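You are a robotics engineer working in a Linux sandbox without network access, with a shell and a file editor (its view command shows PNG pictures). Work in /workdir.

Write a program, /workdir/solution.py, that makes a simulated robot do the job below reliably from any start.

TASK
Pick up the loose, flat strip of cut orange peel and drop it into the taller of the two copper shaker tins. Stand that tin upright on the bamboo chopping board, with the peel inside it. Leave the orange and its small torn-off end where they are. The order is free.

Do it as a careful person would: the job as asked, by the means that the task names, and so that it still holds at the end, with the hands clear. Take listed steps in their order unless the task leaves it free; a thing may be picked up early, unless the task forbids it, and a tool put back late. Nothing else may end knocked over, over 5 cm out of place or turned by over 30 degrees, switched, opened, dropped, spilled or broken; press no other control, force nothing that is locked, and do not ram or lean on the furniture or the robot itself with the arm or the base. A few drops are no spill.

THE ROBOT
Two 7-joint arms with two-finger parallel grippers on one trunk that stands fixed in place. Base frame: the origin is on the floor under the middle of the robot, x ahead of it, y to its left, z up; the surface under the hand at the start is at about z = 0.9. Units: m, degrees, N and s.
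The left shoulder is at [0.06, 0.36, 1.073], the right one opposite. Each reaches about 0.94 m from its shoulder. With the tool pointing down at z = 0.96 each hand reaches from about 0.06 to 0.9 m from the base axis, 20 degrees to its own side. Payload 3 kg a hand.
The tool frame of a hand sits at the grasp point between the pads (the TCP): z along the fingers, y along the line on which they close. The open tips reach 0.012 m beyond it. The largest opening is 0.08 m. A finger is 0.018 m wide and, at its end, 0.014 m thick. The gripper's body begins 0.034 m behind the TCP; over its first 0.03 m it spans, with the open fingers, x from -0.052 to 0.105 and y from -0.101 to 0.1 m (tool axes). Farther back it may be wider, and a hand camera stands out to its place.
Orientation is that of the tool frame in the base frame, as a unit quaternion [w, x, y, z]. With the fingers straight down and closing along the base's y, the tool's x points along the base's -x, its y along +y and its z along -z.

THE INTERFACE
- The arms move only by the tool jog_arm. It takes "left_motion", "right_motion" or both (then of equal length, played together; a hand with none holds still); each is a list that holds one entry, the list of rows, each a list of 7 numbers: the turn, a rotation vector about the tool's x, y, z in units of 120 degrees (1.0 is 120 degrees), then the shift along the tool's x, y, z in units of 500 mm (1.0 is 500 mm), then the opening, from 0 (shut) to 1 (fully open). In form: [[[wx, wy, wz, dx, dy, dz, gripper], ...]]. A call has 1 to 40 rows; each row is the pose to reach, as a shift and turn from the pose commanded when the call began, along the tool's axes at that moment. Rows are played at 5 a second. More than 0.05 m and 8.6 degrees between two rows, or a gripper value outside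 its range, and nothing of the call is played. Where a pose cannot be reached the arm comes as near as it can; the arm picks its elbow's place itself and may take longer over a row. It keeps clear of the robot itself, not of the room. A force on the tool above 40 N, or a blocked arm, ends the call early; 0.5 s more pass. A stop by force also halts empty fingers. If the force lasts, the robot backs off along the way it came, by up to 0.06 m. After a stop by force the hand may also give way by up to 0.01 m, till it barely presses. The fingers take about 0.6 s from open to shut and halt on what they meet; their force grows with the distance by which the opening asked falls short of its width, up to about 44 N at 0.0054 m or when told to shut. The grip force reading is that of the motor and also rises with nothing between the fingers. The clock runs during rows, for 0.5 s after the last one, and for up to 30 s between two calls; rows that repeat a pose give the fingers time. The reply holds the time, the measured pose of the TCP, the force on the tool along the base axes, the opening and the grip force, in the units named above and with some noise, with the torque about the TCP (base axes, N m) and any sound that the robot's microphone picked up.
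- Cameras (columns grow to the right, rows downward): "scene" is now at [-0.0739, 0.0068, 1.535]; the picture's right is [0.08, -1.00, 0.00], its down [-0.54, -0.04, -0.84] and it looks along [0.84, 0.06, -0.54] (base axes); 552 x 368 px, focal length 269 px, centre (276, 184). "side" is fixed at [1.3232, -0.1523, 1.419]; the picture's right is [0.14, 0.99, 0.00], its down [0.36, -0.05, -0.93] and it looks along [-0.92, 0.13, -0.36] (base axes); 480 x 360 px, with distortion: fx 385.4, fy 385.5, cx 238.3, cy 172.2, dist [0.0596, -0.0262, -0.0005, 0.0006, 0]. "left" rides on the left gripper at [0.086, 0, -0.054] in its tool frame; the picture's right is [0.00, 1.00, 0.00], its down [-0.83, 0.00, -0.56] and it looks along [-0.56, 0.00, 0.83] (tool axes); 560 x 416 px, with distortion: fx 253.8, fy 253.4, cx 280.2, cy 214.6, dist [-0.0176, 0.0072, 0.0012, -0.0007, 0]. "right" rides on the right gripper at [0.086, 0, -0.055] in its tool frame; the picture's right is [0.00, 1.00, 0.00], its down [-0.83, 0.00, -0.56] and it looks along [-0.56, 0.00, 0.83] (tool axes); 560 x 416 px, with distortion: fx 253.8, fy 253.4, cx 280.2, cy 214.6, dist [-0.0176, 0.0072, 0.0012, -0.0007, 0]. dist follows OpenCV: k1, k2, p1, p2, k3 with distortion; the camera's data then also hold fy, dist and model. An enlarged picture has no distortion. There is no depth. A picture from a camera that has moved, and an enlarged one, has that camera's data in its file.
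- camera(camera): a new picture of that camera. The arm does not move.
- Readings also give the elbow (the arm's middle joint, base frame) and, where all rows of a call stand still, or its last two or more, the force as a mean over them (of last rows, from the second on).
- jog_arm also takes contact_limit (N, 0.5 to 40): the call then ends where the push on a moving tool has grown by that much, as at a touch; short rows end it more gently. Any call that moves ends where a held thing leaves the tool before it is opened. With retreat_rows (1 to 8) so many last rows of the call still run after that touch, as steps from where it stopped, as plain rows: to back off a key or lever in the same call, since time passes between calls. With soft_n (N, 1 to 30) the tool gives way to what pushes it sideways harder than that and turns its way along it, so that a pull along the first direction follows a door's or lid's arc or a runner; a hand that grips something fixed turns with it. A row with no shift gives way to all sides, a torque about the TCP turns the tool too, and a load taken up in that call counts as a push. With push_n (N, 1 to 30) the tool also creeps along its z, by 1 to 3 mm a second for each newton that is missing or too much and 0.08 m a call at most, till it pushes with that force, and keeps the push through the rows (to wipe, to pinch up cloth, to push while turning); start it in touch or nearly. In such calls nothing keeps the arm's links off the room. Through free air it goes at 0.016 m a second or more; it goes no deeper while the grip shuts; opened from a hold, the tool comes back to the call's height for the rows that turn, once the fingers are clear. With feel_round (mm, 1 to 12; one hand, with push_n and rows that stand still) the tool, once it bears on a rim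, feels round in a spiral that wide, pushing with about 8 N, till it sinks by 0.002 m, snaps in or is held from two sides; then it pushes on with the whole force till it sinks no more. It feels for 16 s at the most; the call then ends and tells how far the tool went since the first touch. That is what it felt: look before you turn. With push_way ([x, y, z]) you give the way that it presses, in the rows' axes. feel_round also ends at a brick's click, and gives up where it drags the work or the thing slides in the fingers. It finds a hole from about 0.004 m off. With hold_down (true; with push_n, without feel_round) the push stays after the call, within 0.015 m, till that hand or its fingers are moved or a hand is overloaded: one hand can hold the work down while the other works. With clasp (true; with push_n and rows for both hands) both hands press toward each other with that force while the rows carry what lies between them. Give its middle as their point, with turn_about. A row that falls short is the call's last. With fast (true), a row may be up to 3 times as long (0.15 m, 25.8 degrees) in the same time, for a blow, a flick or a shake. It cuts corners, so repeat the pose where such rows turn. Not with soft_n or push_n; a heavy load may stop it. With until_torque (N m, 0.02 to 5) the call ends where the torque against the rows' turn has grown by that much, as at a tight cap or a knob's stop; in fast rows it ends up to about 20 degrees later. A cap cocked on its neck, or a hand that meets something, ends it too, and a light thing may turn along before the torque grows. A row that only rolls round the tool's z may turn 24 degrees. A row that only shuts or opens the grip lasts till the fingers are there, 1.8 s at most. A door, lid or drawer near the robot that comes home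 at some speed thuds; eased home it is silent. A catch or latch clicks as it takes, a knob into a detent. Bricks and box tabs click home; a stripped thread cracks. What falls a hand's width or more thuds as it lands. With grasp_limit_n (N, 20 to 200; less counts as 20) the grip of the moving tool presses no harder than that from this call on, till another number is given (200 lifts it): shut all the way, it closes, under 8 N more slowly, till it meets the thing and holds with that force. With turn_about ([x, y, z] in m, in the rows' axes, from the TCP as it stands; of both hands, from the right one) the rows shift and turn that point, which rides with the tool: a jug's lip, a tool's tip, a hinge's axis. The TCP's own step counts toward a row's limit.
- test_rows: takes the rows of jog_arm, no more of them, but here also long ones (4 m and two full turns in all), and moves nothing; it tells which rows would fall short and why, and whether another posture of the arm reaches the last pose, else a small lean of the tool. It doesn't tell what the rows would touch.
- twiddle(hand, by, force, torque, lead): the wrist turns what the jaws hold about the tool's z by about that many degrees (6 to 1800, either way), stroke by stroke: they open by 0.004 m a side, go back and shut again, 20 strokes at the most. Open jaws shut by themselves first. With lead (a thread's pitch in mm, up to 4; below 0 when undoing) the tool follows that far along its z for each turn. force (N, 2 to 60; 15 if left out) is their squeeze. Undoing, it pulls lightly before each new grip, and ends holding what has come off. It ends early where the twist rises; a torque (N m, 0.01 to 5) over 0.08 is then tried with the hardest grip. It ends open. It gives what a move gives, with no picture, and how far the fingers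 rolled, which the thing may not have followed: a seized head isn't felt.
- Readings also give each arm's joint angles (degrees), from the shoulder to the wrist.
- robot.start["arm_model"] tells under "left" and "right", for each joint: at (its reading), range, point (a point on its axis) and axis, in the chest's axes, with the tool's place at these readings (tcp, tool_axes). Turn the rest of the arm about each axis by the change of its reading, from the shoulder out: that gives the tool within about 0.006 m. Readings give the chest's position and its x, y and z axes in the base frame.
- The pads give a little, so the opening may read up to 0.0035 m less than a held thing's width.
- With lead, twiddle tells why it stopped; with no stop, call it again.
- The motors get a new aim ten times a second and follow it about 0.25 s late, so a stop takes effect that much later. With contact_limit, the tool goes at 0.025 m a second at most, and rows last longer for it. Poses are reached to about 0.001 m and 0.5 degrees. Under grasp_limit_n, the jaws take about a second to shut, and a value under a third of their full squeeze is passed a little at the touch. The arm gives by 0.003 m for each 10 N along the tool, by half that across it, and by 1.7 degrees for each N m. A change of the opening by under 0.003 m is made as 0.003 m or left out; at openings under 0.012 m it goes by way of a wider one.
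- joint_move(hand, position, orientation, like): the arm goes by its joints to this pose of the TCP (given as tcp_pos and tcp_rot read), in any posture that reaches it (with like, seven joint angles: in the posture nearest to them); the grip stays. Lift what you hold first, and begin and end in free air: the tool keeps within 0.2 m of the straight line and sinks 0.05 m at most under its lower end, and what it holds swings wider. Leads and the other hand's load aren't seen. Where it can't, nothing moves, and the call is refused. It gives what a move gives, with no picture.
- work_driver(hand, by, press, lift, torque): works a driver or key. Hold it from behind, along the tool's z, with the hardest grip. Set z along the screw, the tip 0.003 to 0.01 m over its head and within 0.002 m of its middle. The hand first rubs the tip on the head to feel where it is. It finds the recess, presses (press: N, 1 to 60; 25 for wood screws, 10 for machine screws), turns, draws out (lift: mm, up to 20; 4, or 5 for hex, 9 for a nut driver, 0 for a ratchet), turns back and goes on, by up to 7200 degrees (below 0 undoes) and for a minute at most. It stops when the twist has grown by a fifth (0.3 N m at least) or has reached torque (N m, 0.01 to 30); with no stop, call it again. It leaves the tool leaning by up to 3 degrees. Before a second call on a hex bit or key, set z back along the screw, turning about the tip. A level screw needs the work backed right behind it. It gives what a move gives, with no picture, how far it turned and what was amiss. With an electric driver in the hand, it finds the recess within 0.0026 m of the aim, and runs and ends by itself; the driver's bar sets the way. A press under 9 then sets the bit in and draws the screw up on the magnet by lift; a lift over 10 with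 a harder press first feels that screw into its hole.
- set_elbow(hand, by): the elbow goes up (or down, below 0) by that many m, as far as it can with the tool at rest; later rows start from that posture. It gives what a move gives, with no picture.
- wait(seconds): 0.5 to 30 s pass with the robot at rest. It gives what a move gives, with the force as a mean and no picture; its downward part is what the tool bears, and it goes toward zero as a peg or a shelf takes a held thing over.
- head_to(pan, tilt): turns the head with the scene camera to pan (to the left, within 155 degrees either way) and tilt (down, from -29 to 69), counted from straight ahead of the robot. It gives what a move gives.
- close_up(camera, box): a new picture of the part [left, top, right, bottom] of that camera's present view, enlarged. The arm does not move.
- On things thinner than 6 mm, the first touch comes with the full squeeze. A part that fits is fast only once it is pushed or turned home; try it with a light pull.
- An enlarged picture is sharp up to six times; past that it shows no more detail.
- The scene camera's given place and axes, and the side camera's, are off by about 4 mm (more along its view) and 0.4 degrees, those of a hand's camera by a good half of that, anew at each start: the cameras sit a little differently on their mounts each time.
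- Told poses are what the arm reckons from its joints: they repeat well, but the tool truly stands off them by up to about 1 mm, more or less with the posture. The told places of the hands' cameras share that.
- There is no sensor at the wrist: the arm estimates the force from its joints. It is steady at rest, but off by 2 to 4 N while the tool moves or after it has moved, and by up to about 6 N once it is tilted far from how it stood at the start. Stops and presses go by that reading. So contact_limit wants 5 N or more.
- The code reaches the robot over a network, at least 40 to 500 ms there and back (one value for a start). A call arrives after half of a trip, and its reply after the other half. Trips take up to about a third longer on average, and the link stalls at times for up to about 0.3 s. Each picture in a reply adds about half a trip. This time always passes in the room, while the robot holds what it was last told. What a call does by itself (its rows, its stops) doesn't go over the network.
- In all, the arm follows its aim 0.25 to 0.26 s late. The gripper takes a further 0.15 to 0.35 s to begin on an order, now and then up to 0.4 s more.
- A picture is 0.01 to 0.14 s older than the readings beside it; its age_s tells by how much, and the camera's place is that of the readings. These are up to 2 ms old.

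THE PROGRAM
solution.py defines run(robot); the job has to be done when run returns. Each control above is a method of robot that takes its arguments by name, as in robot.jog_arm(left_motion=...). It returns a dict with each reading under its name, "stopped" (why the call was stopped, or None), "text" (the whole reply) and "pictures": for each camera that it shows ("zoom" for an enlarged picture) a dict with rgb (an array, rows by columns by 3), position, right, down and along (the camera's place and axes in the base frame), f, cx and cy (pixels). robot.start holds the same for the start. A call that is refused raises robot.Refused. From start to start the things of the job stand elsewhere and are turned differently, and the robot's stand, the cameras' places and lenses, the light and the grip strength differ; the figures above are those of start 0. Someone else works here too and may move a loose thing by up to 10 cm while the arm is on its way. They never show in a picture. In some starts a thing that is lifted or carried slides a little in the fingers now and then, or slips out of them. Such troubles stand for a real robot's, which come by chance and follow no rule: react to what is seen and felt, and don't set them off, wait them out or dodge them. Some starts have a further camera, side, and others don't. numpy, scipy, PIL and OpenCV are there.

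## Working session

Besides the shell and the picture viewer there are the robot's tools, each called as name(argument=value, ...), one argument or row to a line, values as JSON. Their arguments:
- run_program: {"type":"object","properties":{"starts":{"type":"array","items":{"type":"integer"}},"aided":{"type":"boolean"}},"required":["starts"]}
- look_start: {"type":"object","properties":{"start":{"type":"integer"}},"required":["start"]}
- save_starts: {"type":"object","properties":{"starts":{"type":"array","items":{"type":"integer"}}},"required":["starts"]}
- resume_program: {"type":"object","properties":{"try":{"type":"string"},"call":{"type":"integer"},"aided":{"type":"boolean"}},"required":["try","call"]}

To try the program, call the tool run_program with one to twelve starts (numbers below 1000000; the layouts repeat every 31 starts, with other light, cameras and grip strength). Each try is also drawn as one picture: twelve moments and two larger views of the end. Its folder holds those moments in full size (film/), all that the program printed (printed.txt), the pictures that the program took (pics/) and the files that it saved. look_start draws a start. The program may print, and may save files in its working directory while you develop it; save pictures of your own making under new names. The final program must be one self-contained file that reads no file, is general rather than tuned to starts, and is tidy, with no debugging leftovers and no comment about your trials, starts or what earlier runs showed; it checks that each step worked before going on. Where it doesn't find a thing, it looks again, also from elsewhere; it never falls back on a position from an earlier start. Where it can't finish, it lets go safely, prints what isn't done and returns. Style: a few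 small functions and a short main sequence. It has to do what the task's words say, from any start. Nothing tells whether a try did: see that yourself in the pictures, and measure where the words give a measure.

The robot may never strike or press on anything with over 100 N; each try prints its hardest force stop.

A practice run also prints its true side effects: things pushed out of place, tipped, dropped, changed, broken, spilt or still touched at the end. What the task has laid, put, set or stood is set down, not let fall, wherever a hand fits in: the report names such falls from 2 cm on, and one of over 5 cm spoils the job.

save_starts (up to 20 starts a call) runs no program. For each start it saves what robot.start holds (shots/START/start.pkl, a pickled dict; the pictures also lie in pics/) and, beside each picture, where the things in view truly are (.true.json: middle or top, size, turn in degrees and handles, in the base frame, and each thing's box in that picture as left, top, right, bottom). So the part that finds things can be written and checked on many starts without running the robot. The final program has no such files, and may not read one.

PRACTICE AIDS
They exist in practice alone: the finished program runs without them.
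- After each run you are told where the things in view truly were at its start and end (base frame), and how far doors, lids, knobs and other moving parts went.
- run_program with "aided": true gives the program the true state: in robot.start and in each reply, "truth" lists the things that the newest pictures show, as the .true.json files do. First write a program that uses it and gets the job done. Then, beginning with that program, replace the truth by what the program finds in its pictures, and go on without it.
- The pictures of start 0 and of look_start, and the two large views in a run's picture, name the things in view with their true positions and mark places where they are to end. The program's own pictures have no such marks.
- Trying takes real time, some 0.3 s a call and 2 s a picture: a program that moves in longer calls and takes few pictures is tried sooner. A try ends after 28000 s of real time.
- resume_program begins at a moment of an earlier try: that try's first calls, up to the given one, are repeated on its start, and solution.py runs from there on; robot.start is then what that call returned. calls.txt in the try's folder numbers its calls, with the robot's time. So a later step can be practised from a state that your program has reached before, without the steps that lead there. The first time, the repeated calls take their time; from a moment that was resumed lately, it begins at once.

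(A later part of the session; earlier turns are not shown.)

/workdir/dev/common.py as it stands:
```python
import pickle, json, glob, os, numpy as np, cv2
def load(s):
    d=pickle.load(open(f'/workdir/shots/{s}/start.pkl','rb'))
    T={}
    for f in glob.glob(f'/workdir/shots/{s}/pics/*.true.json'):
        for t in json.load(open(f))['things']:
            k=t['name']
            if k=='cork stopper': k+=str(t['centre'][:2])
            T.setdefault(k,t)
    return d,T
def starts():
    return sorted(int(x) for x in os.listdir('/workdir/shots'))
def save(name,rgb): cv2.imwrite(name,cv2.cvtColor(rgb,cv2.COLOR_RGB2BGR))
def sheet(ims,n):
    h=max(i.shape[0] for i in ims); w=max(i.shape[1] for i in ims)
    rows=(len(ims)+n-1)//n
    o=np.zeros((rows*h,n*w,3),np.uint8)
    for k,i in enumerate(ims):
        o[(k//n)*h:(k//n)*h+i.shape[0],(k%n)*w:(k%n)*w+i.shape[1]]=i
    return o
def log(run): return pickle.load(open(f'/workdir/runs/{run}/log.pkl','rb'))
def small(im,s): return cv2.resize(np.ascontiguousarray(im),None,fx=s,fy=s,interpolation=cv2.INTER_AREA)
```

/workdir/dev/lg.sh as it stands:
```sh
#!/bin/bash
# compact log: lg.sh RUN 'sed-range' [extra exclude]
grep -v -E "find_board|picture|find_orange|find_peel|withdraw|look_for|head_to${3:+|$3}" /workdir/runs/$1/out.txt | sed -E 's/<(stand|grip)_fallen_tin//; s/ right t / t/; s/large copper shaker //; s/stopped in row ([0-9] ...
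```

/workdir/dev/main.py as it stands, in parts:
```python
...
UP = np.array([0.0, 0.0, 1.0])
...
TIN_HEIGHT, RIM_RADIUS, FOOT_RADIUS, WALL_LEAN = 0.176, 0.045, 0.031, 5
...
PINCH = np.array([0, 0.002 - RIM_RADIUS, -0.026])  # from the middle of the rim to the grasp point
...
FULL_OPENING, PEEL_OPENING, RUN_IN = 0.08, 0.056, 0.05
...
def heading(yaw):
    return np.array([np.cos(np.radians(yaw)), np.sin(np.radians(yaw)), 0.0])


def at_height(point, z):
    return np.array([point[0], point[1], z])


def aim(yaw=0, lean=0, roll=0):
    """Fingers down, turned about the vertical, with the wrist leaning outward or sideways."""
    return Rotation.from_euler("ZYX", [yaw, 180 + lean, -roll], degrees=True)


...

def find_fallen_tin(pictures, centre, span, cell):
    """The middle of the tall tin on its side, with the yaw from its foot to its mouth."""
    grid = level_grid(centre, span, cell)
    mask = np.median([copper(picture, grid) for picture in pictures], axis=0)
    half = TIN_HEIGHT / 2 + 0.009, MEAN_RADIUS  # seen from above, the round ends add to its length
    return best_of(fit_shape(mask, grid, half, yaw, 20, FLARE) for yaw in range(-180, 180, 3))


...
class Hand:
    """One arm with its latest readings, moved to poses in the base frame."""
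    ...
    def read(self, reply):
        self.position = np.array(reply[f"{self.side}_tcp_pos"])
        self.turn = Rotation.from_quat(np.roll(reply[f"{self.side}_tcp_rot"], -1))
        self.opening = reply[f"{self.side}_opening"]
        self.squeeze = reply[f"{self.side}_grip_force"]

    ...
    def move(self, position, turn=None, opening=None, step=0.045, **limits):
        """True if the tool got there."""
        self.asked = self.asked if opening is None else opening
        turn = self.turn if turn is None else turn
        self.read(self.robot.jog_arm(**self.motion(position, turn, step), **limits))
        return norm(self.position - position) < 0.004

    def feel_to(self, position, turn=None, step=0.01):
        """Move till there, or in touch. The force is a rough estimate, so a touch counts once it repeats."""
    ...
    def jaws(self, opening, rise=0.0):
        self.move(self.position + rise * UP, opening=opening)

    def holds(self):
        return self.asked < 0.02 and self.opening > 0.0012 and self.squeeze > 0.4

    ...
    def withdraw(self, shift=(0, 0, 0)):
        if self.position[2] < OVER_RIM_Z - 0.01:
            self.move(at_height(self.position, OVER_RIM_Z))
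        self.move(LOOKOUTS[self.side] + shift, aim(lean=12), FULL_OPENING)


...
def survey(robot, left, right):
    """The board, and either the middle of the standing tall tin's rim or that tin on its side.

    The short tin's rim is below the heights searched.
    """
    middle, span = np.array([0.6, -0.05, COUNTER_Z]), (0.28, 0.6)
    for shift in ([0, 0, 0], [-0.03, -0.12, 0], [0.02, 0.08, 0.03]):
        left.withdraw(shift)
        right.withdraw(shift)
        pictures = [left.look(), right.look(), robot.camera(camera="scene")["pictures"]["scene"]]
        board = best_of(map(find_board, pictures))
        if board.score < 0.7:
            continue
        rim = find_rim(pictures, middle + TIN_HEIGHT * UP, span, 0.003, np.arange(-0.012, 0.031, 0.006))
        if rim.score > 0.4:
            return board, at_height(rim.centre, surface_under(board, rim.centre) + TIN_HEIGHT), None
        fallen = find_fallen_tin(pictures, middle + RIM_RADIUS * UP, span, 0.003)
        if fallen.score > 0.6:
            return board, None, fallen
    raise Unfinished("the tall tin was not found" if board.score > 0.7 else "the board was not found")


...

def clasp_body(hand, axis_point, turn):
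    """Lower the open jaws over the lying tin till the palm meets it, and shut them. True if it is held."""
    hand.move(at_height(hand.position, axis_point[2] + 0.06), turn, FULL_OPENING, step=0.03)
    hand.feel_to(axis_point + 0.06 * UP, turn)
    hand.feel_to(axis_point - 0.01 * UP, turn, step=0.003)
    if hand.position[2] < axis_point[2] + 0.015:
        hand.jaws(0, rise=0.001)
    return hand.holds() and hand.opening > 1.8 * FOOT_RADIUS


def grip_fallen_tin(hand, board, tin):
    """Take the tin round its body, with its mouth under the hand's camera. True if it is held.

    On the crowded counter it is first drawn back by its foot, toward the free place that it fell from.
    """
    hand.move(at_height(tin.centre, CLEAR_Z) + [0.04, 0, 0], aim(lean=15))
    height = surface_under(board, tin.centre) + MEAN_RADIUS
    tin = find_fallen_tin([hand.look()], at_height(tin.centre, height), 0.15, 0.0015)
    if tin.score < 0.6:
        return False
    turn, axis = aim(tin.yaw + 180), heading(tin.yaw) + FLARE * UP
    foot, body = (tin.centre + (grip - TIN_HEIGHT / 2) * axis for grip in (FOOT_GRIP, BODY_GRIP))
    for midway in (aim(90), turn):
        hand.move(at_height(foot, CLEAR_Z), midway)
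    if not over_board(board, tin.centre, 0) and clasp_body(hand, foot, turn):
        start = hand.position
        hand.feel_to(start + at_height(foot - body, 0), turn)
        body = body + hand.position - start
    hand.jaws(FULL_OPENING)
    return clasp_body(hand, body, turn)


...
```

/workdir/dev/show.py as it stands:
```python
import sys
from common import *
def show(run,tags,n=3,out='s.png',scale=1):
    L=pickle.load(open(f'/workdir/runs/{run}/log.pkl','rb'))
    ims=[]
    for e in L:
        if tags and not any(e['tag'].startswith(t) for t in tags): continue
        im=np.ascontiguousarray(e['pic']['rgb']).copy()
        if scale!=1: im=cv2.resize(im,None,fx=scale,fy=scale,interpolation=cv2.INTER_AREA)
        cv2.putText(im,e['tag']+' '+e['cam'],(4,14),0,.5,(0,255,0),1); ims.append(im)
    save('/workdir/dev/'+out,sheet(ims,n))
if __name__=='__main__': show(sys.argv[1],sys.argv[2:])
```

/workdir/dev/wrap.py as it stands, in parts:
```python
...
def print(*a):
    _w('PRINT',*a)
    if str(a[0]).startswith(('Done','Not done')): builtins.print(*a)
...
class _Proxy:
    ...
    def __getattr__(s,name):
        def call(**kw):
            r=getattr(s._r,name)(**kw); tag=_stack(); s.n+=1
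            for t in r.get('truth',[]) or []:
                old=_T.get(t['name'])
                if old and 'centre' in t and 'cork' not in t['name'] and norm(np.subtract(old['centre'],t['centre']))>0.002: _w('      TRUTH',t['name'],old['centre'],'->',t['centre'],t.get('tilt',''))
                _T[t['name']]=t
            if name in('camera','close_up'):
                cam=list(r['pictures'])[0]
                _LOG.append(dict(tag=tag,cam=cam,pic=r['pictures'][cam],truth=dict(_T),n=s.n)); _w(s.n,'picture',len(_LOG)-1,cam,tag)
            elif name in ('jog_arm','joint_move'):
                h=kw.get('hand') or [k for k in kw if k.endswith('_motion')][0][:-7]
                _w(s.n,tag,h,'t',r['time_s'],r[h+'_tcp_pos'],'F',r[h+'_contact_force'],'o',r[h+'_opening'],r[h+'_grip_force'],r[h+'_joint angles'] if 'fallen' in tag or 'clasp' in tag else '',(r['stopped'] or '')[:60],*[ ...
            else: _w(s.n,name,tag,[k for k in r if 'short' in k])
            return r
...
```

```bash
cd /workdir; for r in 032_start7 032_start3; do echo == $r; W=140 dev/lg.sh $r 1,48p 'find_rim|free_spot|grip_fallen_tin<' | sed -E 's/ \[[-0-9., ]{34,}\]//'; done; cd dev; python show.py 032_start7 grip_fallen; python -c "
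import cv2; a=cv2.imread('s.png'); cv2.imwrite('s.png',a[:832])"
```

```text
== 032_start7
 find_fallen_tin [ 0.498 -0.29 0.945] 99 0.79
 find_fallen_tin [ 0.4965 -0.284 0.938 ] 99 0.86
14 clasp_body t46.2 [0.5085, -0.3557, 0.9921] F [0.7, 1.9, 0.7] o 0.0799 0.1 
15 clasp_body t47.6 [0.5084, -0.3557, 0.992] F [-0.1, 2.0, 0.6] o 0.0799 0.0 
16 clasp_body t52.2 [0.5081, -0.3561, 0.9571] F [0.7, 0.9, 2.1] o 0.0799 0.0 STOP19 change
17 clasp_body t54.2 [0.5078, -0.3565, 0.9562] F [0.0, 2.0, 2.0] o 0.0799 0.0 STOP6 changed
19 clasp_body t56.8 [0.5078, -0.3563, 0.9955] F [-0.6, 1.5, -1.0] o 0.0799 0.0 
20 clasp_body t59.8 [0.5001, -0.3066, 0.9958] F [-0.2, 0.3, 0.1] o 0.0799 0.1 
21 clasp_body t64.8 [0.5008, -0.3067, 0.9569] F [-1.2, 1.0, 2.3] o 0.0799 0.1 STOP21 change
22 clasp_body t66.4 [0.5006, -0.3068, 0.9569] F [1.4, 0.7, 2.1] o 0.0799 0.0 STOP5 changed
23 let_go t67.8 [0.5006, -0.3068, 0.9569] F [1.4, 0.4, 2.6] o 0.0799 0.1 
 TRUTH tin [0.492, -0.284, 0.938] -> [0.49, -0.284, 0.938] 85
24 stand_fallen_tin t69.7 [0.5001, -0.3068, 1.0266] F [0.9, 0.3, -1.4] o 0.0799 0.1 
25 stand_fallen_tin t71.9 [0.5009, -0.3062, 1.2295] F [-0.6, -1.4, 0.6] o 0.0799 0.2 
26 stand_fallen_tin t79.2 [0.5013, -0.3059, 1.2298] F [0.2, -0.2, 1.1] o 0.0799 0.0 
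 find_fallen_tin [ 0.495 -0.29 0.945] 102 0.81
 find_fallen_tin [ 0.492 -0.284 0.938] 102 0.87
39 clasp_body t112.0 [0.5082, -0.3551, 0.9925] F [0.1, -0.2, 1.6] o 0.0799 0.1 
40 clasp_body t113.3 [0.5072, -0.3553, 0.9922] F [-0.7, 0.1, 1.6] o 0.0799 0.0 
41 clasp_body t118.2 [0.5081, -0.3553, 0.9563] F [0.5, 0.1, 0.2] o 0.0799 0.1 STOP21 change
42 clasp_body t119.9 [0.5076, -0.3552, 0.9566] F [-1.1, -0.9, 1.9] o 0.0799 0.1 STOP4 changed
44 clasp_body t122.5 [0.5076, -0.3552, 0.9952] F [0.0, -0.1, -2.1] o 0.0799 0.0 
45 clasp_body t125.5 [0.4974, -0.307, 0.9956] F [1.8, -0.3, -0.7] o 0.0799 0.0 
46 clasp_body t130.4 [0.497, -0.3062, 0.9572] F [-0.8, 0.4, 1.9] o 0.0799 0.0 STOP21 change
47 clasp_body t132.2 [0.4964, -0.306, 0.9561] F [-0.4, -0.2, 2.8] o 0.0799 0.1 STOP5 changed
48 let_go t133.5 [0.4966, -0.306, 0.9566] F [0.6, 0.1, 2.3] o 0.0799 0.2 
49 stand_fallen_tin t135.4 [0.4961, -0.306, 1.0262] F [-0.9, -0.5, -1.1] o 0.0799 0.0 
50 stand_fallen_tin t137.6 [0.497, -0.3053, 1.2299] F [0.1, 1.0, 0.3] o 0.0799 0.1 
51 stand_fallen_tin t144.7 [0.4975, -0.3057, 1.2301] F [1.1, 0.2, -0.5] o 0.0799 0.0 
 find_fallen_tin [ 0.495 -0.29 0.945] 102 0.83
 find_fallen_tin [ 0.492 -0.2825 0.938 ] 102 0.86
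64 clasp_body t178.2 [0.5075, -0.3539, 0.9923] F [-0.8, 0.2, 0.6] o 0.0799 0.0 
65 clasp_body t179.6 [0.5076, -0.3541, 0.9927] F [-0.7, 0.8, 0.6] o 0.0799 0.1 
66 clasp_body t184.3 [0.5068, -0.3539, 0.9572] F [-0.9, 1.3, 0.6] o 0.0799 0.1 STOP20 change
67 clasp_body t186.2 [0.5073, -0.3534, 0.9563] F [-1.0, 1.2, 3.1] o 0.0799 0.0 STOP6 changed
69 clasp_body t188.9 [0.5067, -0.3538, 0.9951] F [-0.8, 0.1, -1.1] o 0.0799 0.2 
70 clasp_body t191.9 [0.4973, -0.3044, 0.9963] F [-0.7, -1.6, -0.3] o 0.0799 0.1 
71 clasp_body t197.1 [0.4973, -0.3049, 0.9566] F [-1.3, 1.3, 3.0] o 0.0799 0.1 STOP22 change
72 clasp_body t198.9 [0.4968, -0.3048, 0.9562] F [-1.0, 0.8, 2.9] o 0.0799 0.0 STOP5 changed
73 let_go t200.2 [0.4972, -0.3054, 0.957] F [-1.2, 0.6, 2.9] o 0.0799 0.0 
74 stand_fallen_tin t202.2 [0.497, -0.3049, 1.0261] F [-0.5, 0.1, 0.3] o 0.0799 0.0 
75 stand_fallen_tin t204.4 [0.4974, -0.3051, 1.2298] F [-0.5, 0.5, -0.8] o 0.0799 0.1 
76 stand_fallen_tin t211.6 [0.4971, -0.3053, 1.2298] F [-1.0, -0.3, 0.6] o 0.0799 0.0 
 find_fallen_tin [ 0.495 -0.29 0.945] 102 0.81
 find_fallen_tin [ 0.492 -0.284 0.938] 102 0.86
89 clasp_body t246.2 [0.5068, -0.3552, 0.9921] F [1.5, 0.5, 0.0] o 0.0799 0.0 
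90 clasp_body t247.6 [0.5069, -0.3552, 0.9925] F [1.5, 0.6, 0.1] o 0.0799 0.0 
91 clasp_body t252.4 [0.5078, -0.3551, 0.9564] F [-1.1, -0.1, 0.5] o 0.0799 0.1 STOP20 change
== 032_start3
 find_fallen_tin [ 0.597 -0.335 0.945] -63 0.8
 find_fallen_tin [ 0.594 -0.335 0.938] 117 0.64
 TRUTH tin [0.585, -0.331, 0.971] -> [0.572, -0.31, 0.938] 85
14 clasp_body t42.7 [0.6283, -0.4007, 1.0032] F [-6.1, 1.2, 22.9] o 0.0792 0.1 
 TRUTH tin [0.572, -0.31, 0.938] -> [0.566, -0.311, 0.938] 85
15 clasp_body t43.8 [0.6296, -0.4016, 1.0032] F [1.6, 2.9, 3.1] o 0.0801 0.0 STOP3 changed
16 clasp_body t44.8 [0.6292, -0.4013, 1.0037] F [-0.8, 2.5, 2.6] o 0.0801 0.0 STOP2 changed
17 clasp_body t46.5 [0.6293, -0.4013, 1.0037] F [-1.8, 2.7, 0.9] o 0.0801 0.1 STOP6 changed
18 clasp_body t48.3 [0.6299, -0.4011, 1.004] F [-2.5, 1.4, 0.9] o 0.0801 0.0 STOP6 changed
20 clasp_body t50.7 [0.6303, -0.4013, 1.0039] F [-2.7, 0.9, 13.9] o 0.0794 0.0 
21 clasp_body t51.8 [0.6298, -0.4013, 1.0039] F [0.6, 0.6, 0.4] o 0.0799 0.1 STOP3 changed
22 clasp_body t53.1 [0.6276, -0.3956, 1.003] F [-0.2, 2.5, 1.5] o 0.0801 0.0 STOP3 changed
 TRUTH tin [0.566, -0.311, 0.938] -> [0.558, -0.283, 0.938] 85
23 clasp_body t55.8 [0.6046, -0.357, 0.9969] F [1.8, 1.0, 1.6] o 0.0801 0.0 
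 TRUTH tin [0.558, -0.283, 0.938] -> [0.561, -0.282, 0.937] 85
 TRUTH gilt glass mug [0.687, -0.342, 0.946] -> [0.685, -0.341, 0.946] 0
24 clasp_body t60.5 [0.604, -0.356, 0.9585] F [-0.7, 1.1, -0.5] o 0.0801 0.1 STOP21 change
25 clasp_body t62.0 [0.6044, -0.3559, 0.9585] F [0.8, 0.4, -1.3] o 0.0801 0.1 STOP5 changed
26 let_go t63.2 [0.6044, -0.356, 0.9585] F [1.0, 0.5, -1.4] o 0.0801 0.0 
 TRUTH tin [0.561, -0.282, 0.937] -> [0.559, -0.281, 0.937] 85
27 stand_fallen_tin t65.0 [0.6046, -0.3552, 1.0284] F [0.7, 1.8, -1.0] o 0.0801 0.0 
28 stand_fallen_tin t66.9 [0.605, -0.3548, 1.2295] F [2.6, 1.1, 0.5] o 0.0801 0.1 
29 stand_fallen_tin t73.3 [0.6055, -0.3544, 1.23] F [0.9, 3.0, 0.5] o 0.0801 0.0 
 find_fallen_tin [ 0.555 -0.278 0.945] -81 0.87
 find_fallen_tin [ 0.5595 -0.2825 0.938 ] -81 0.78
42 clasp_body t98.7 [0.548, -0.2102, 0.9923] F [1.0, -0.5, 1.7] o 0.0801 0.1 
43 clasp_body t99.8 [0.548, -0.2103, 0.9925] F [1.1, -0.6, 1.7] o 0.0801 0.0 
44 clasp_body t106.5 [0.5483, -0.2099, 0.9312] F [-0.6, 0.4, 1.9] o 0.0801 0.0 STOP30 change
45 clasp_body t107.8 [0.5483, -0.2103, 0.9312] F [0.2, 0.6, 0.4] o 0.0801 0.1 STOP3 changed
46 clasp_body t109.8 [0.5481, -0.2104, 0.9317] F [0.1, 0.7, 1.2] o 0.0645 36.2 
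 TRUTH tin [0.558, -0.282, 0.938] -> [0.55, -0.232, 0.938] 85
49 clasp_body t115.4 [0.5403, -0.1607, 0.9962] F [0.8, 1.9, -1.2] o 0.0801 0.0 
50 clasp_body t118.2 [0.5481, -0.2109, 0.9962] F [1.3, 1.8, -1.5] o 0.0801 0.0 
51 clasp_body t124.2 [0.5483, -0.2102, 0.9398] F [0.8, 1.5, 1.7] o 0.0801 0.0 STOP27 change
52 clasp_body t125.5 [0.5482, -0.2102, 0.9397] F [-0.2, 1.9, -0.1] o 0.0801 0.1 STOP4 changed
53 clasp_body t127.4 [0.5481, -0.2102, 0.9401] F [-0.6, 2.3, -0.2] o 0.0733 35.7 
 TRUTH tin [0.551, -0.232, 0.938] -> [0.551, -0.232, 0.958] 85
54 stand_fallen_tin t128.5 [0.5481, -0.2105, 0.9606] F [-0.5, 0.6, -1.7] o 0.0733 36.3 
 TRUTH tin [0.551, -0.232, 0.958] -> [0.551, -0.232, 1.228] 85
55 stand_fallen_tin t131.9 [0.5475, -0.2095, 1.2302] F [2.2, 2.6, -3.0] o 0.0733 35.5 
 TRUTH tin [0.551, -0.232, 1.228] -> [0.547, 0.027, 1.227] 85
56 stand_fallen_tin t135.1 [0.5472, 0.049, 1.2298] F [0.4, -0.4, -0.9] o 0.0733 35.8 
 TRUTH tin [0.547, 0.027, 1.227] -> [0.55, 0.048, 1.171] 2
57 stand_fallen_tin t139.8 [0.5462, 0.0491, 1.1497] F [0.5, -0.7, -0.7] o 0.0733 35.9 
 TRUTH tin [0.55, 0.048, 1.171] -> [0.55, 0.047, 1.035] 1
58 stand_fallen_tin t141.8 [0.5461, 0.0485, 1.0131] F [-0.2, 0.8, -1.0] o 0.0733 36.4 
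 TRUTH tin [0.55, 0.047, 1.035] -> [0.551, 0.048, 1.007] 1
59 let_go t146.0 [0.5469, 0.0496, 0.9856] F [0.8, 0.5, 0.0] o 0.0733 35.5 STOP18 change
```

View /workdir/dev/s.png

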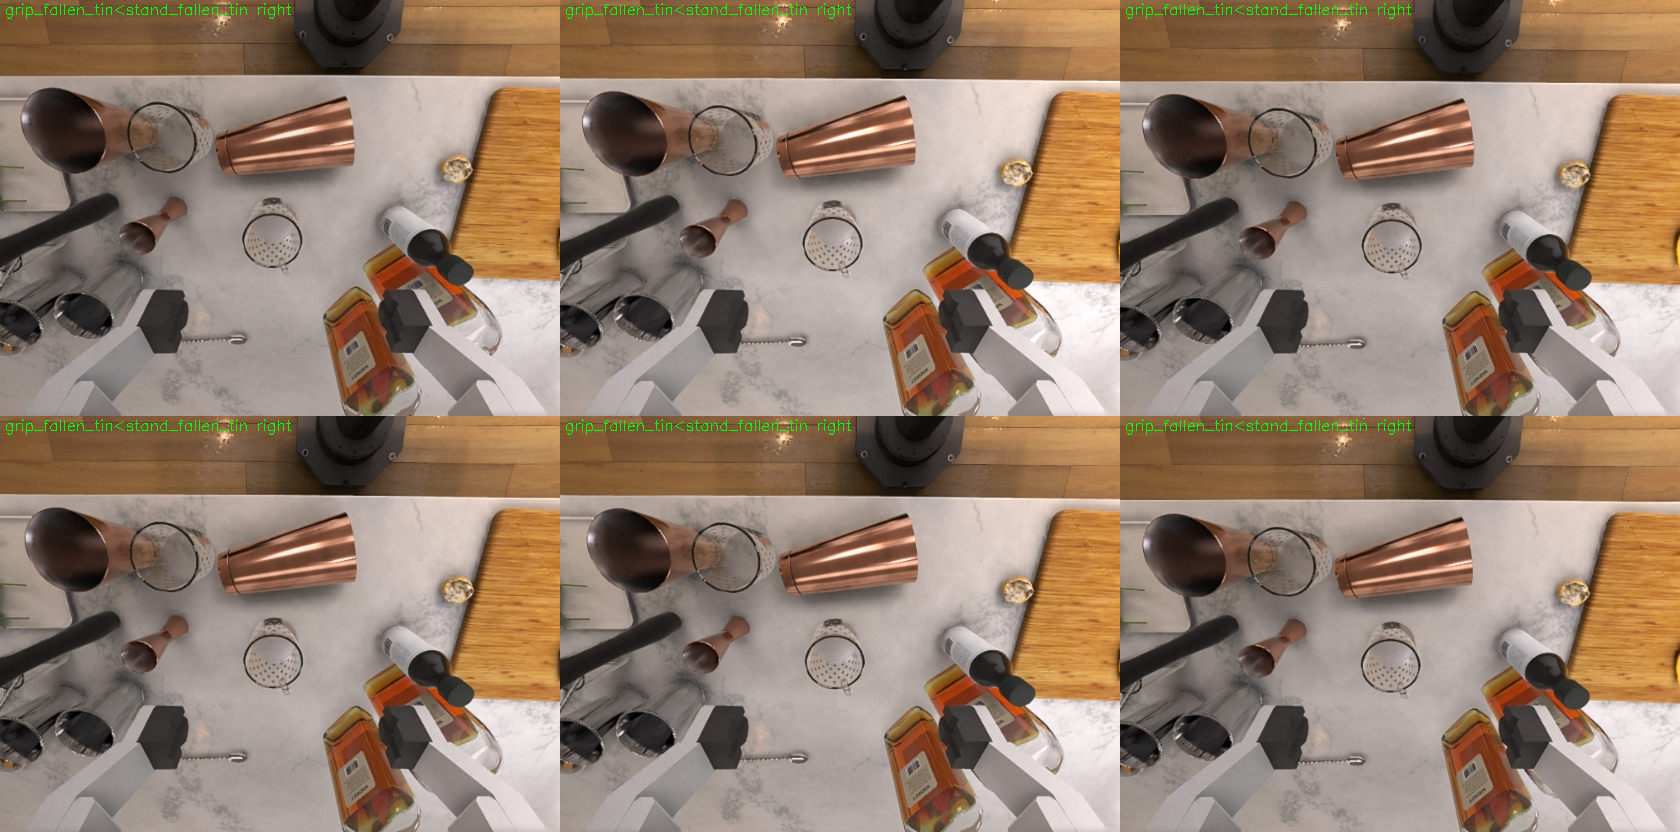

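```bash
cd /workdir; python - <<'EOF'
p='dev/main.py'; s=open(p).read()
def rep(a,b,n=1):
    global s
    assert s.count(a)==n,(a,s.count(a))
    s=s.replace(a,b)
rep('''def clasp_body(hand, axis_point, turn):
    """Lower the open jaws over the lying tin till the palm meets it, and shut them. True if it is held."""
    hand.move(at_height(hand.position, axis_point[2] + 0.06), turn, FULL_OPENING, step=0.03)
    hand.feel_to(axis_point + 0.06 * UP, turn)
    hand.feel_to(axis_point - 0.01 * UP, turn, step=0.003)
    if hand.position[2] < axis_point[2] + 0.015:
        hand.jaws(0, rise=0.001)
    return hand.holds() and hand.opening > 1.8 * FOOT_RADIUS
''','''def clasp_tin(hand, axis_point, turn, shortfall):
    """Lower the open jaws over the lying tin till the hand touches, and shut them if they are low enough."""
    hand.move(at_height(hand.position, axis_point[2] + 0.1), turn, FULL_OPENING, step=0.03)
    if hand.feel_to(axis_point + 0.06 * UP, turn):
        hand.feel_to(axis_point - 0.01 * UP, turn, step=0.003)
    if hand.position[2] < axis_point[2] + shortfall:
        hand.jaws(0, rise=0.002)
    return hand.holds() and hand.opening > 1.6 * FOOT_RADIUS
''')
rep("and clasp_body(hand, foot, turn):","and clasp_tin(hand, foot, turn, 0.028):")
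rep("return clasp_body(hand, body, turn)","return clasp_tin(hand, body, turn, 0.015)")
rep("def find_fallen_tin(pictures, centre, span, cell):","def find_fallen_tin(pictures, centre, span, cell, yaws):")
rep("FLARE) for yaw in range(-180, 180, 3))","FLARE) for yaw in yaws)")
rep("middle + RIM_RADIUS * UP, span, 0.003)","middle + RIM_RADIUS * UP, span, 0.003, range(-180, 180, 3))")
rep("at_height(tin.centre, height), 0.15, 0.0015)","at_height(tin.centre, height), 0.15, 0.0015, tin.yaw + np.arange(-44, 45, 2))")
open(p,'w').write(s)
EOF
cat > dev/topple.py <<'EOF'

# ======== practice prelude: slide the tin, push it over, then run the program up to the end of the first recovery
_run2=run
class _Stop(Exception): pass
def peel_is_inside(*a): raise _Stop()
def run(robot):
    h=Hand(robot,'right')
    T=[t for t in robot.start['truth'] if t['name'].startswith('large')][0]
    c=np.array(T['centre']); d={85:-80,-120:-90,116:-70,82:-90,-166:-45,-95:-100,-31:10,-130:-20,29:-75,-86:75}[int(round(T['yaw']))]
    builtins.print('push toward',d)
    p=at_height(c,1.07)+PINCH*[1,1,0]
    h.move(p+0.16*UP,aim(),0.04); h.move(p); h.jaws(0); h.move(p+0.035*heading(d)+0.003*UP,step=0.015); h.jaws(0.03); h.move(h.position+0.06*UP)
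    p=at_height(c,1.075)+0.055*heading(d)
    h.move(p+0.06*UP,aim(),0.0); h.move(p,aim()); h.move(p+0.075*heading(d),step=0.01); h.move(h.position+0.15*UP); h.withdraw()
    robot.wait(seconds=3)
    robot.start.update({k:v for k,v in robot.wait(seconds=0.5).items() if k.startswith(('left_','right_'))})
    try: _run2(robot)
    except _Stop: builtins.print('stood')
EOF
sed -i "s/'fallen' in tag or 'clasp' in tag/False/" dev/wrap.py; cat dev/main.py dev/wrap.py dev/topple.py > solution.py; python -c "import ast;ast.parse(open('solution.py').read())"
```

```text
(no output)
```

run_program(
  starts=[3,7,8,9,10,12],
  aided=true,
)

```text
start 3: the program ran to its end; ended at 173 s after 85 calls; force stops 0; side effects: none; picture: runs/033_start3/film.png
truly, at the start (base frame, m): orange peel middle [0.701, 0.151, 0.923]; large copper shaker tin middle [0.542, -0.257, 0.988], turned 82.0 degrees; chopping board top [0.628, 0.142, 0.918], turned 88.0 degrees; cork stopper middle [0.75, -0.139, 1.158], turned 129.0 degrees; bitters cap middle [0.67, -0.146, 1.062], turned 112.0 degrees; half-lifted orange peel middle [0.668, 0.163, 0.968], turned 90.0 degrees; part-peeled orange middle [0.641, 0.187, 0.955], turned 90.0 degrees; cork stopper middle [0.854, -0.209, 1.158], turned 142.0 degrees; bitters bottle middle [0.67, -0.146, 0.984], turned 112.0 degrees; gilt rocks glass middle [0.535, -0.45, 0.946], turned 110.0 degrees; bamboo chopping board middle [0.628, 0.142, 0.909], turned 88.0 degrees; gilt glass mug middle [0.686, -0.344, 0.946], turned 18.0 degrees; rye whiskey bottle middle [0.75, -0.139, 1.029], turned 129.0 degrees; tall copper jigger middle [0.65, -0.515, 0.961], turned 90.0 degrees; small copper shaker tin middle [0.525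, -0.565, 0.964], turned 90.0 degrees
truly, at the end (base frame, m): orange peel middle [0.701, 0.152, 0.923]; large copper shaker tin middle [0.551, 0.048, 1.007], turned -177.0 degrees; chopping board top [0.629, 0.145, 0.918], turned 87.0 degrees; cork stopper middle [0.75, -0.139, 1.158], turned 129.0 degrees; bitters cap middle [0.675, -0.147, 1.062], turned 110.0 degrees; part-peeled orange middle [0.641, 0.19, 0.955], turned 90.0 degrees; half-lifted orange peel middle [0.668, 0.166, 0.968], turned 90.0 degrees; cork stopper middle [0.854, -0.209, 1.158], turned 142.0 degrees; bamboo chopping board middle [0.629, 0.145, 0.909], turned 87.0 degrees; bitters bottle middle [0.675, -0.147, 0.984], turned 110.0 degrees; gilt rocks glass middle [0.535, -0.45, 0.946], turned 110.0 degrees; gilt glass mug middle [0.686, -0.344, 0.946], turned 18.0 degrees; syrup pump middle [0.588, 0.65, 1.08], slid to -0.0 (shut 0.0, open 0.013); rye whiskey bottle middle [0.75, -0.139, 1.029], turned 129.0 degrees; tall copper jigger middle [0.65, -0.515, 0.961], turned 90.0 degrees
truly, parts that move: syrup pump slides from 0 (shut) to 13 (open) mm: -0 at the start, -0 to -0 on the way, -0 at the end
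push toward -90
stood

start 7: the program ran to its end; ended at 51 s after 31 calls; force stops 0; side effects: tin large tipped; tin large on the floor; tin large was dropped, not set down; picture: runs/033_start7/film.png
truly, at the start (base frame, m): orange peel middle [0.651, 0.201, 0.923]; large copper shaker tin middle [0.477, -0.2, 0.988], turned -166.0 degrees; chopping board top [0.578, 0.192, 0.918], turned 88.0 degrees; cork stopper middle [0.7, -0.089, 1.158], turned 129.0 degrees; bitters cap middle [0.62, -0.096, 1.062], turned 112.0 degrees; cork stopper middle [0.804, -0.159, 1.158], turned 142.0 degrees; bitters bottle middle [0.62, -0.096, 0.984], turned 112.0 degrees; half-lifted orange peel middle [0.618, 0.213, 0.968], turned 90.0 degrees; rye whiskey bottle middle [0.7, -0.089, 1.029], turned 129.0 degrees; part-peeled orange middle [0.591, 0.237, 0.955], turned 90.0 degrees
truly, at the end (base frame, m): orange peel middle [0.651, 0.201, 0.923]; large copper shaker tin middle [0.186, -0.375, 0.088], turned -133.0 degrees; chopping board top [0.578, 0.192, 0.918], turned 88.0 degrees; cork stopper middle [0.7, -0.089, 1.158], turned 129.0 degrees; half-lifted orange peel middle [0.618, 0.213, 0.968], turned 90.0 degrees; part-peeled orange middle [0.591, 0.237, 0.955], turned 90.0 degrees; bitters cap middle [0.62, -0.096, 1.062], turned 112.0 degrees; cork stopper middle [0.804, -0.159, 1.158], turned 142.0 degrees; bamboo chopping board middle [0.578, 0.192, 0.909], turned 88.0 degrees; tall copper jigger middle [0.6, -0.465, 0.961], turned 90.0 degrees; gilt glass mug middle [0.636, -0.294, 0.946], turned 18.0 degrees; gilt rocks glass middle [0.485, -0.4, 0.946], turned 110.0 degrees; small copper shaker tin middle [0.475, -0.515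, 0.964], turned 90.0 degrees; bitters bottle middle [0.62, -0.096, 0.984], turned 112.0 degrees; rye whiskey bottle middle [0.7, -0.089, 1.029], turned 129.0 degrees; black muddler middle [0.59, -0.575, 1.004], turned 90.0 degrees
truly, parts that move: syrup pump slides from 0 (shut) to 13 (open) mm: -0 at the start, -0 to -0 on the way, -0 at the end
push toward -45
Not done: the tin is not seen on the board, nor the peel in it (the tall tin was not found).

start 8: the program ran to its end; ended at 119 s after 54 calls; force stops 2, the hardest at 49 N; side effects: none; picture: runs/033_start8/film.png
truly, at the start (base frame, m): orange peel middle [0.701, 0.152, 0.923]; large copper shaker tin middle [0.561, -0.21, 0.988], turned -120.0 degrees; chopping board top [0.628, 0.143, 0.918], turned 88.0 degrees; cork stopper middle [0.75, -0.139, 1.158], turned 129.0 degrees; bitters cap middle [0.67, -0.145, 1.062], turned 112.0 degrees; part-peeled orange middle [0.641, 0.188, 0.955], turned 90.0 degrees; half-lifted orange peel middle [0.668, 0.163, 0.968], turned 90.0 degrees; cork stopper middle [0.854, -0.208, 1.158], turned 142.0 degrees; bamboo chopping board middle [0.628, 0.143, 0.909], turned 88.0 degrees; bitters bottle middle [0.67, -0.145, 0.984], turned 112.0 degrees
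truly, at the end (base frame, m): orange peel middle [0.701, 0.152, 0.923]; large copper shaker tin middle [0.55, 0.05, 1.007], turned -71.0 degrees; chopping board top [0.628, 0.143, 0.918], turned 88.0 degrees; cork stopper middle [0.75, -0.139, 1.158], turned 129.0 degrees; bitters cap middle [0.67, -0.145, 1.062], turned 112.0 degrees; part-peeled orange middle [0.641, 0.188, 0.955], turned 90.0 degrees; half-lifted orange peel middle [0.668, 0.163, 0.968], turned 90.0 degrees; cork stopper middle [0.854, -0.208, 1.158], turned 142.0 degrees; bamboo chopping board middle [0.628, 0.143, 0.909], turned 88.0 degrees; bitters bottle middle [0.67, -0.145, 0.984], turned 112.0 degrees; gilt rocks glass middle [0.533, -0.451, 0.946], turned 110.0 degrees; gilt glass mug middle [0.689, -0.343, 0.946], turned 17.0 degrees; syrup pump middle [0.588, 0.65, 1.08], slid to -0.0 (shut 0.0, open 0.013); rye whiskey bottle middle [0.75, -0.139, 1.029], turned 129.0 degrees; tall copper jigger middle [0.65, -0.515, 0.961], turned 90.0 degrees; small copper shaker tin middle [0.525, -0.565, 0.964], turned 90.0 degrees
truly, parts that move: syrup pump slides from 0 (shut) to 13 (open) mm: -0 at the start, -0 to -0 on the way, -0 at the end
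push toward -90
stood

start 9: the program ran to its end; ended at 132 s after 54 calls; force stops 0; side effects: none; picture: runs/033_start9/film.png
truly, at the start (base frame, m): orange peel middle [0.701, 0.151, 0.923]; large copper shaker tin middle [0.529, -0.212, 0.988], turned 85.0 degrees; chopping board top [0.628, 0.142, 0.918], turned 88.0 degrees; cork stopper middle [0.75, -0.139, 1.158], turned 129.0 degrees; bitters cap middle [0.67, -0.146, 1.062], turned 112.0 degrees; cork stopper middle [0.854, -0.209, 1.158], turned 142.0 degrees; bitters bottle middle [0.67, -0.146, 0.984], turned 112.0 degrees; half-lifted orange peel middle [0.668, 0.163, 0.968], turned 90.0 degrees; part-peeled orange middle [0.641, 0.187, 0.955], turned 90.0 degrees; rye whiskey bottle middle [0.75, -0.139, 1.029], turned 129.0 degrees; gilt glass mug middle [0.686, -0.344, 0.946], turned 18.0 degrees; bamboo chopping board middle [0.628, 0.142, 0.909], turned 88.0 degrees; torn orange end middle [0.582, -0.067, 0.917], turned 90.0 degrees; gilt rocks glass middle [0.535, -0.45, 0.946], turned 110.0 degrees; wheat whiskey bottle middle [0.854, -0.209, 1.029], turned 142.0 degrees
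truly, at the end (base frame, m): orange peel middle [0.701, 0.151, 0.923]; large copper shaker tin middle [0.548, 0.054, 1.007], turned 139.0 degrees; chopping board top [0.628, 0.142, 0.918], turned 88.0 degrees; cork stopper middle [0.75, -0.139, 1.158], turned 129.0 degrees; bitters cap middle [0.67, -0.146, 1.062], turned 112.0 degrees; part-peeled orange middle [0.641, 0.187, 0.955], turned 90.0 degrees; half-lifted orange peel middle [0.668, 0.163, 0.968], turned 90.0 degrees; cork stopper middle [0.854, -0.209, 1.158], turned 142.0 degrees; bamboo chopping board middle [0.628, 0.142, 0.909], turned 88.0 degrees; bitters bottle middle [0.67, -0.146, 0.984], turned 112.0 degrees; gilt rocks glass middle [0.533, -0.451, 0.946], turned 110.0 degrees; gilt glass mug middle [0.69, -0.342, 0.946], turned 14.0 degrees; syrup pump middle [0.588, 0.65, 1.08], slid to -0.0 (shut 0.0, open 0.013); rye whiskey bottle middle [0.75, -0.139, 1.029], turned 129.0 degrees; tall copper jigger middle [0.65, -0.515, 0.961], turned 90.0 degrees
truly, parts that move: syrup pump slides from 0 (shut) to 13 (open) mm: -0 at the start, -0 to -0 on the way, -0 at the end
push toward -80
stood

start 10: the program ran to its end; ended at 114 s after 54 calls; force stops 0; side effects: none; picture: runs/033_start10/film.png
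truly, at the start (base frame, m): orange peel middle [0.701, 0.201, 0.923]; large copper shaker tin middle [0.524, -0.142, 0.988], turned 116.0 degrees; chopping board top [0.628, 0.192, 0.918], turned 88.0 degrees; cork stopper middle [0.75, -0.089, 1.158], turned 129.0 degrees; bitters cap middle [0.67, -0.096, 1.062], turned 112.0 degrees; half-lifted orange peel middle [0.668, 0.213, 0.968], turned 90.0 degrees; part-peeled orange middle [0.641, 0.237, 0.955], turned 90.0 degrees; bamboo chopping board middle [0.628, 0.192, 0.909], turned 88.0 degrees; cork stopper middle [0.854, -0.159, 1.158], turned 142.0 degrees
truly, at the end (base frame, m): orange peel middle [0.701, 0.201, 0.923]; large copper shaker tin middle [0.553, 0.093, 1.007], turned -177.0 degrees; chopping board top [0.628, 0.192, 0.918], turned 88.0 degrees; part-peeled orange middle [0.641, 0.237, 0.955], turned 90.0 degrees; half-lifted orange peel middle [0.668, 0.213, 0.968], turned 90.0 degrees; cork stopper middle [0.75, -0.089, 1.158], turned 129.0 degrees; bitters cap middle [0.67, -0.096, 1.062], turned 112.0 degrees; bamboo chopping board middle [0.628, 0.192, 0.909], turned 88.0 degrees; cork stopper middle [0.854, -0.159, 1.158], turned 142.0 degrees; gilt rocks glass middle [0.532, -0.404, 0.946], turned 109.0 degrees; tall copper jigger middle [0.65, -0.465, 0.961], turned 90.0 degrees; small copper shaker tin middle [0.525, -0.515, 0.964], turned 90.0 degrees; gilt glass mug middle [0.688, -0.293, 0.946], turned 16.0 degrees; bitters bottle middle [0.67, -0.096, 0.984], turned 112.0 degrees
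truly, parts that move: syrup pump slides from 0 (shut) to 13 (open) mm: -0 at the start, -0 to -0 on the way, -0 at the end
push toward -70
stood

start 12: the program ran to its end; ended at 51 s after 31 calls; force stops 0; side effects: tin large tipped; picture: runs/033_start12/film.png
truly, at the start (base frame, m): orange peel middle [0.651, 0.152, 0.923]; large copper shaker tin middle [0.503, -0.157, 0.988], turned -86.0 degrees; chopping board top [0.578, 0.143, 0.918], turned 88.0 degrees; cork stopper middle [0.7, -0.139, 1.158], turned 129.0 degrees; bitters cap middle [0.62, -0.145, 1.062], turned 112.0 degrees; cork stopper middle [0.804, -0.208, 1.158], turned 142.0 degrees; bitters bottle middle [0.62, -0.145, 0.984], turned 112.0 degrees; rye whiskey bottle middle [0.7, -0.139, 1.029], turned 129.0 degrees
truly, at the end (base frame, m): orange peel middle [0.651, 0.152, 0.923]; large copper shaker tin middle [-0.339, -0.077, 0.038], turned 32.0 degrees; chopping board top [0.578, 0.143, 0.918], turned 88.0 degrees; cork stopper middle [0.7, -0.139, 1.158], turned 129.0 degrees; bitters cap middle [0.62, -0.145, 1.062], turned 112.0 degrees; part-peeled orange middle [0.591, 0.188, 0.955], turned 90.0 degrees; half-lifted orange peel middle [0.618, 0.163, 0.968], turned 90.0 degrees; cork stopper middle [0.804, -0.208, 1.158], turned 142.0 degrees; bamboo chopping board middle [0.578, 0.143, 0.909], turned 88.0 degrees; bitters bottle middle [0.62, -0.145, 0.984], turned 112.0 degrees; gilt glass mug middle [0.637, -0.344, 0.946], turned 18.0 degrees; rye whiskey bottle middle [0.7, -0.139, 1.029], turned 129.0 degrees; syrup pump middle [0.538, 0.65, 1.08], slid to -0.0 (shut 0.0, open 0.013); gilt rocks glass middle [0.485, -0.45, 0.946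], turned 110.0 degrees; tall copper jigger middle [0.6, -0.515, 0.961], turned 90.0 degrees
truly, parts that move: syrup pump slides from 0 (shut) to 13 (open) mm: -0 at the start, -0 to -0 on the way, -0 at the end
push toward 75
Not done: the tin is not seen on the board, nor the peel in it (the tall tin was not found).
```

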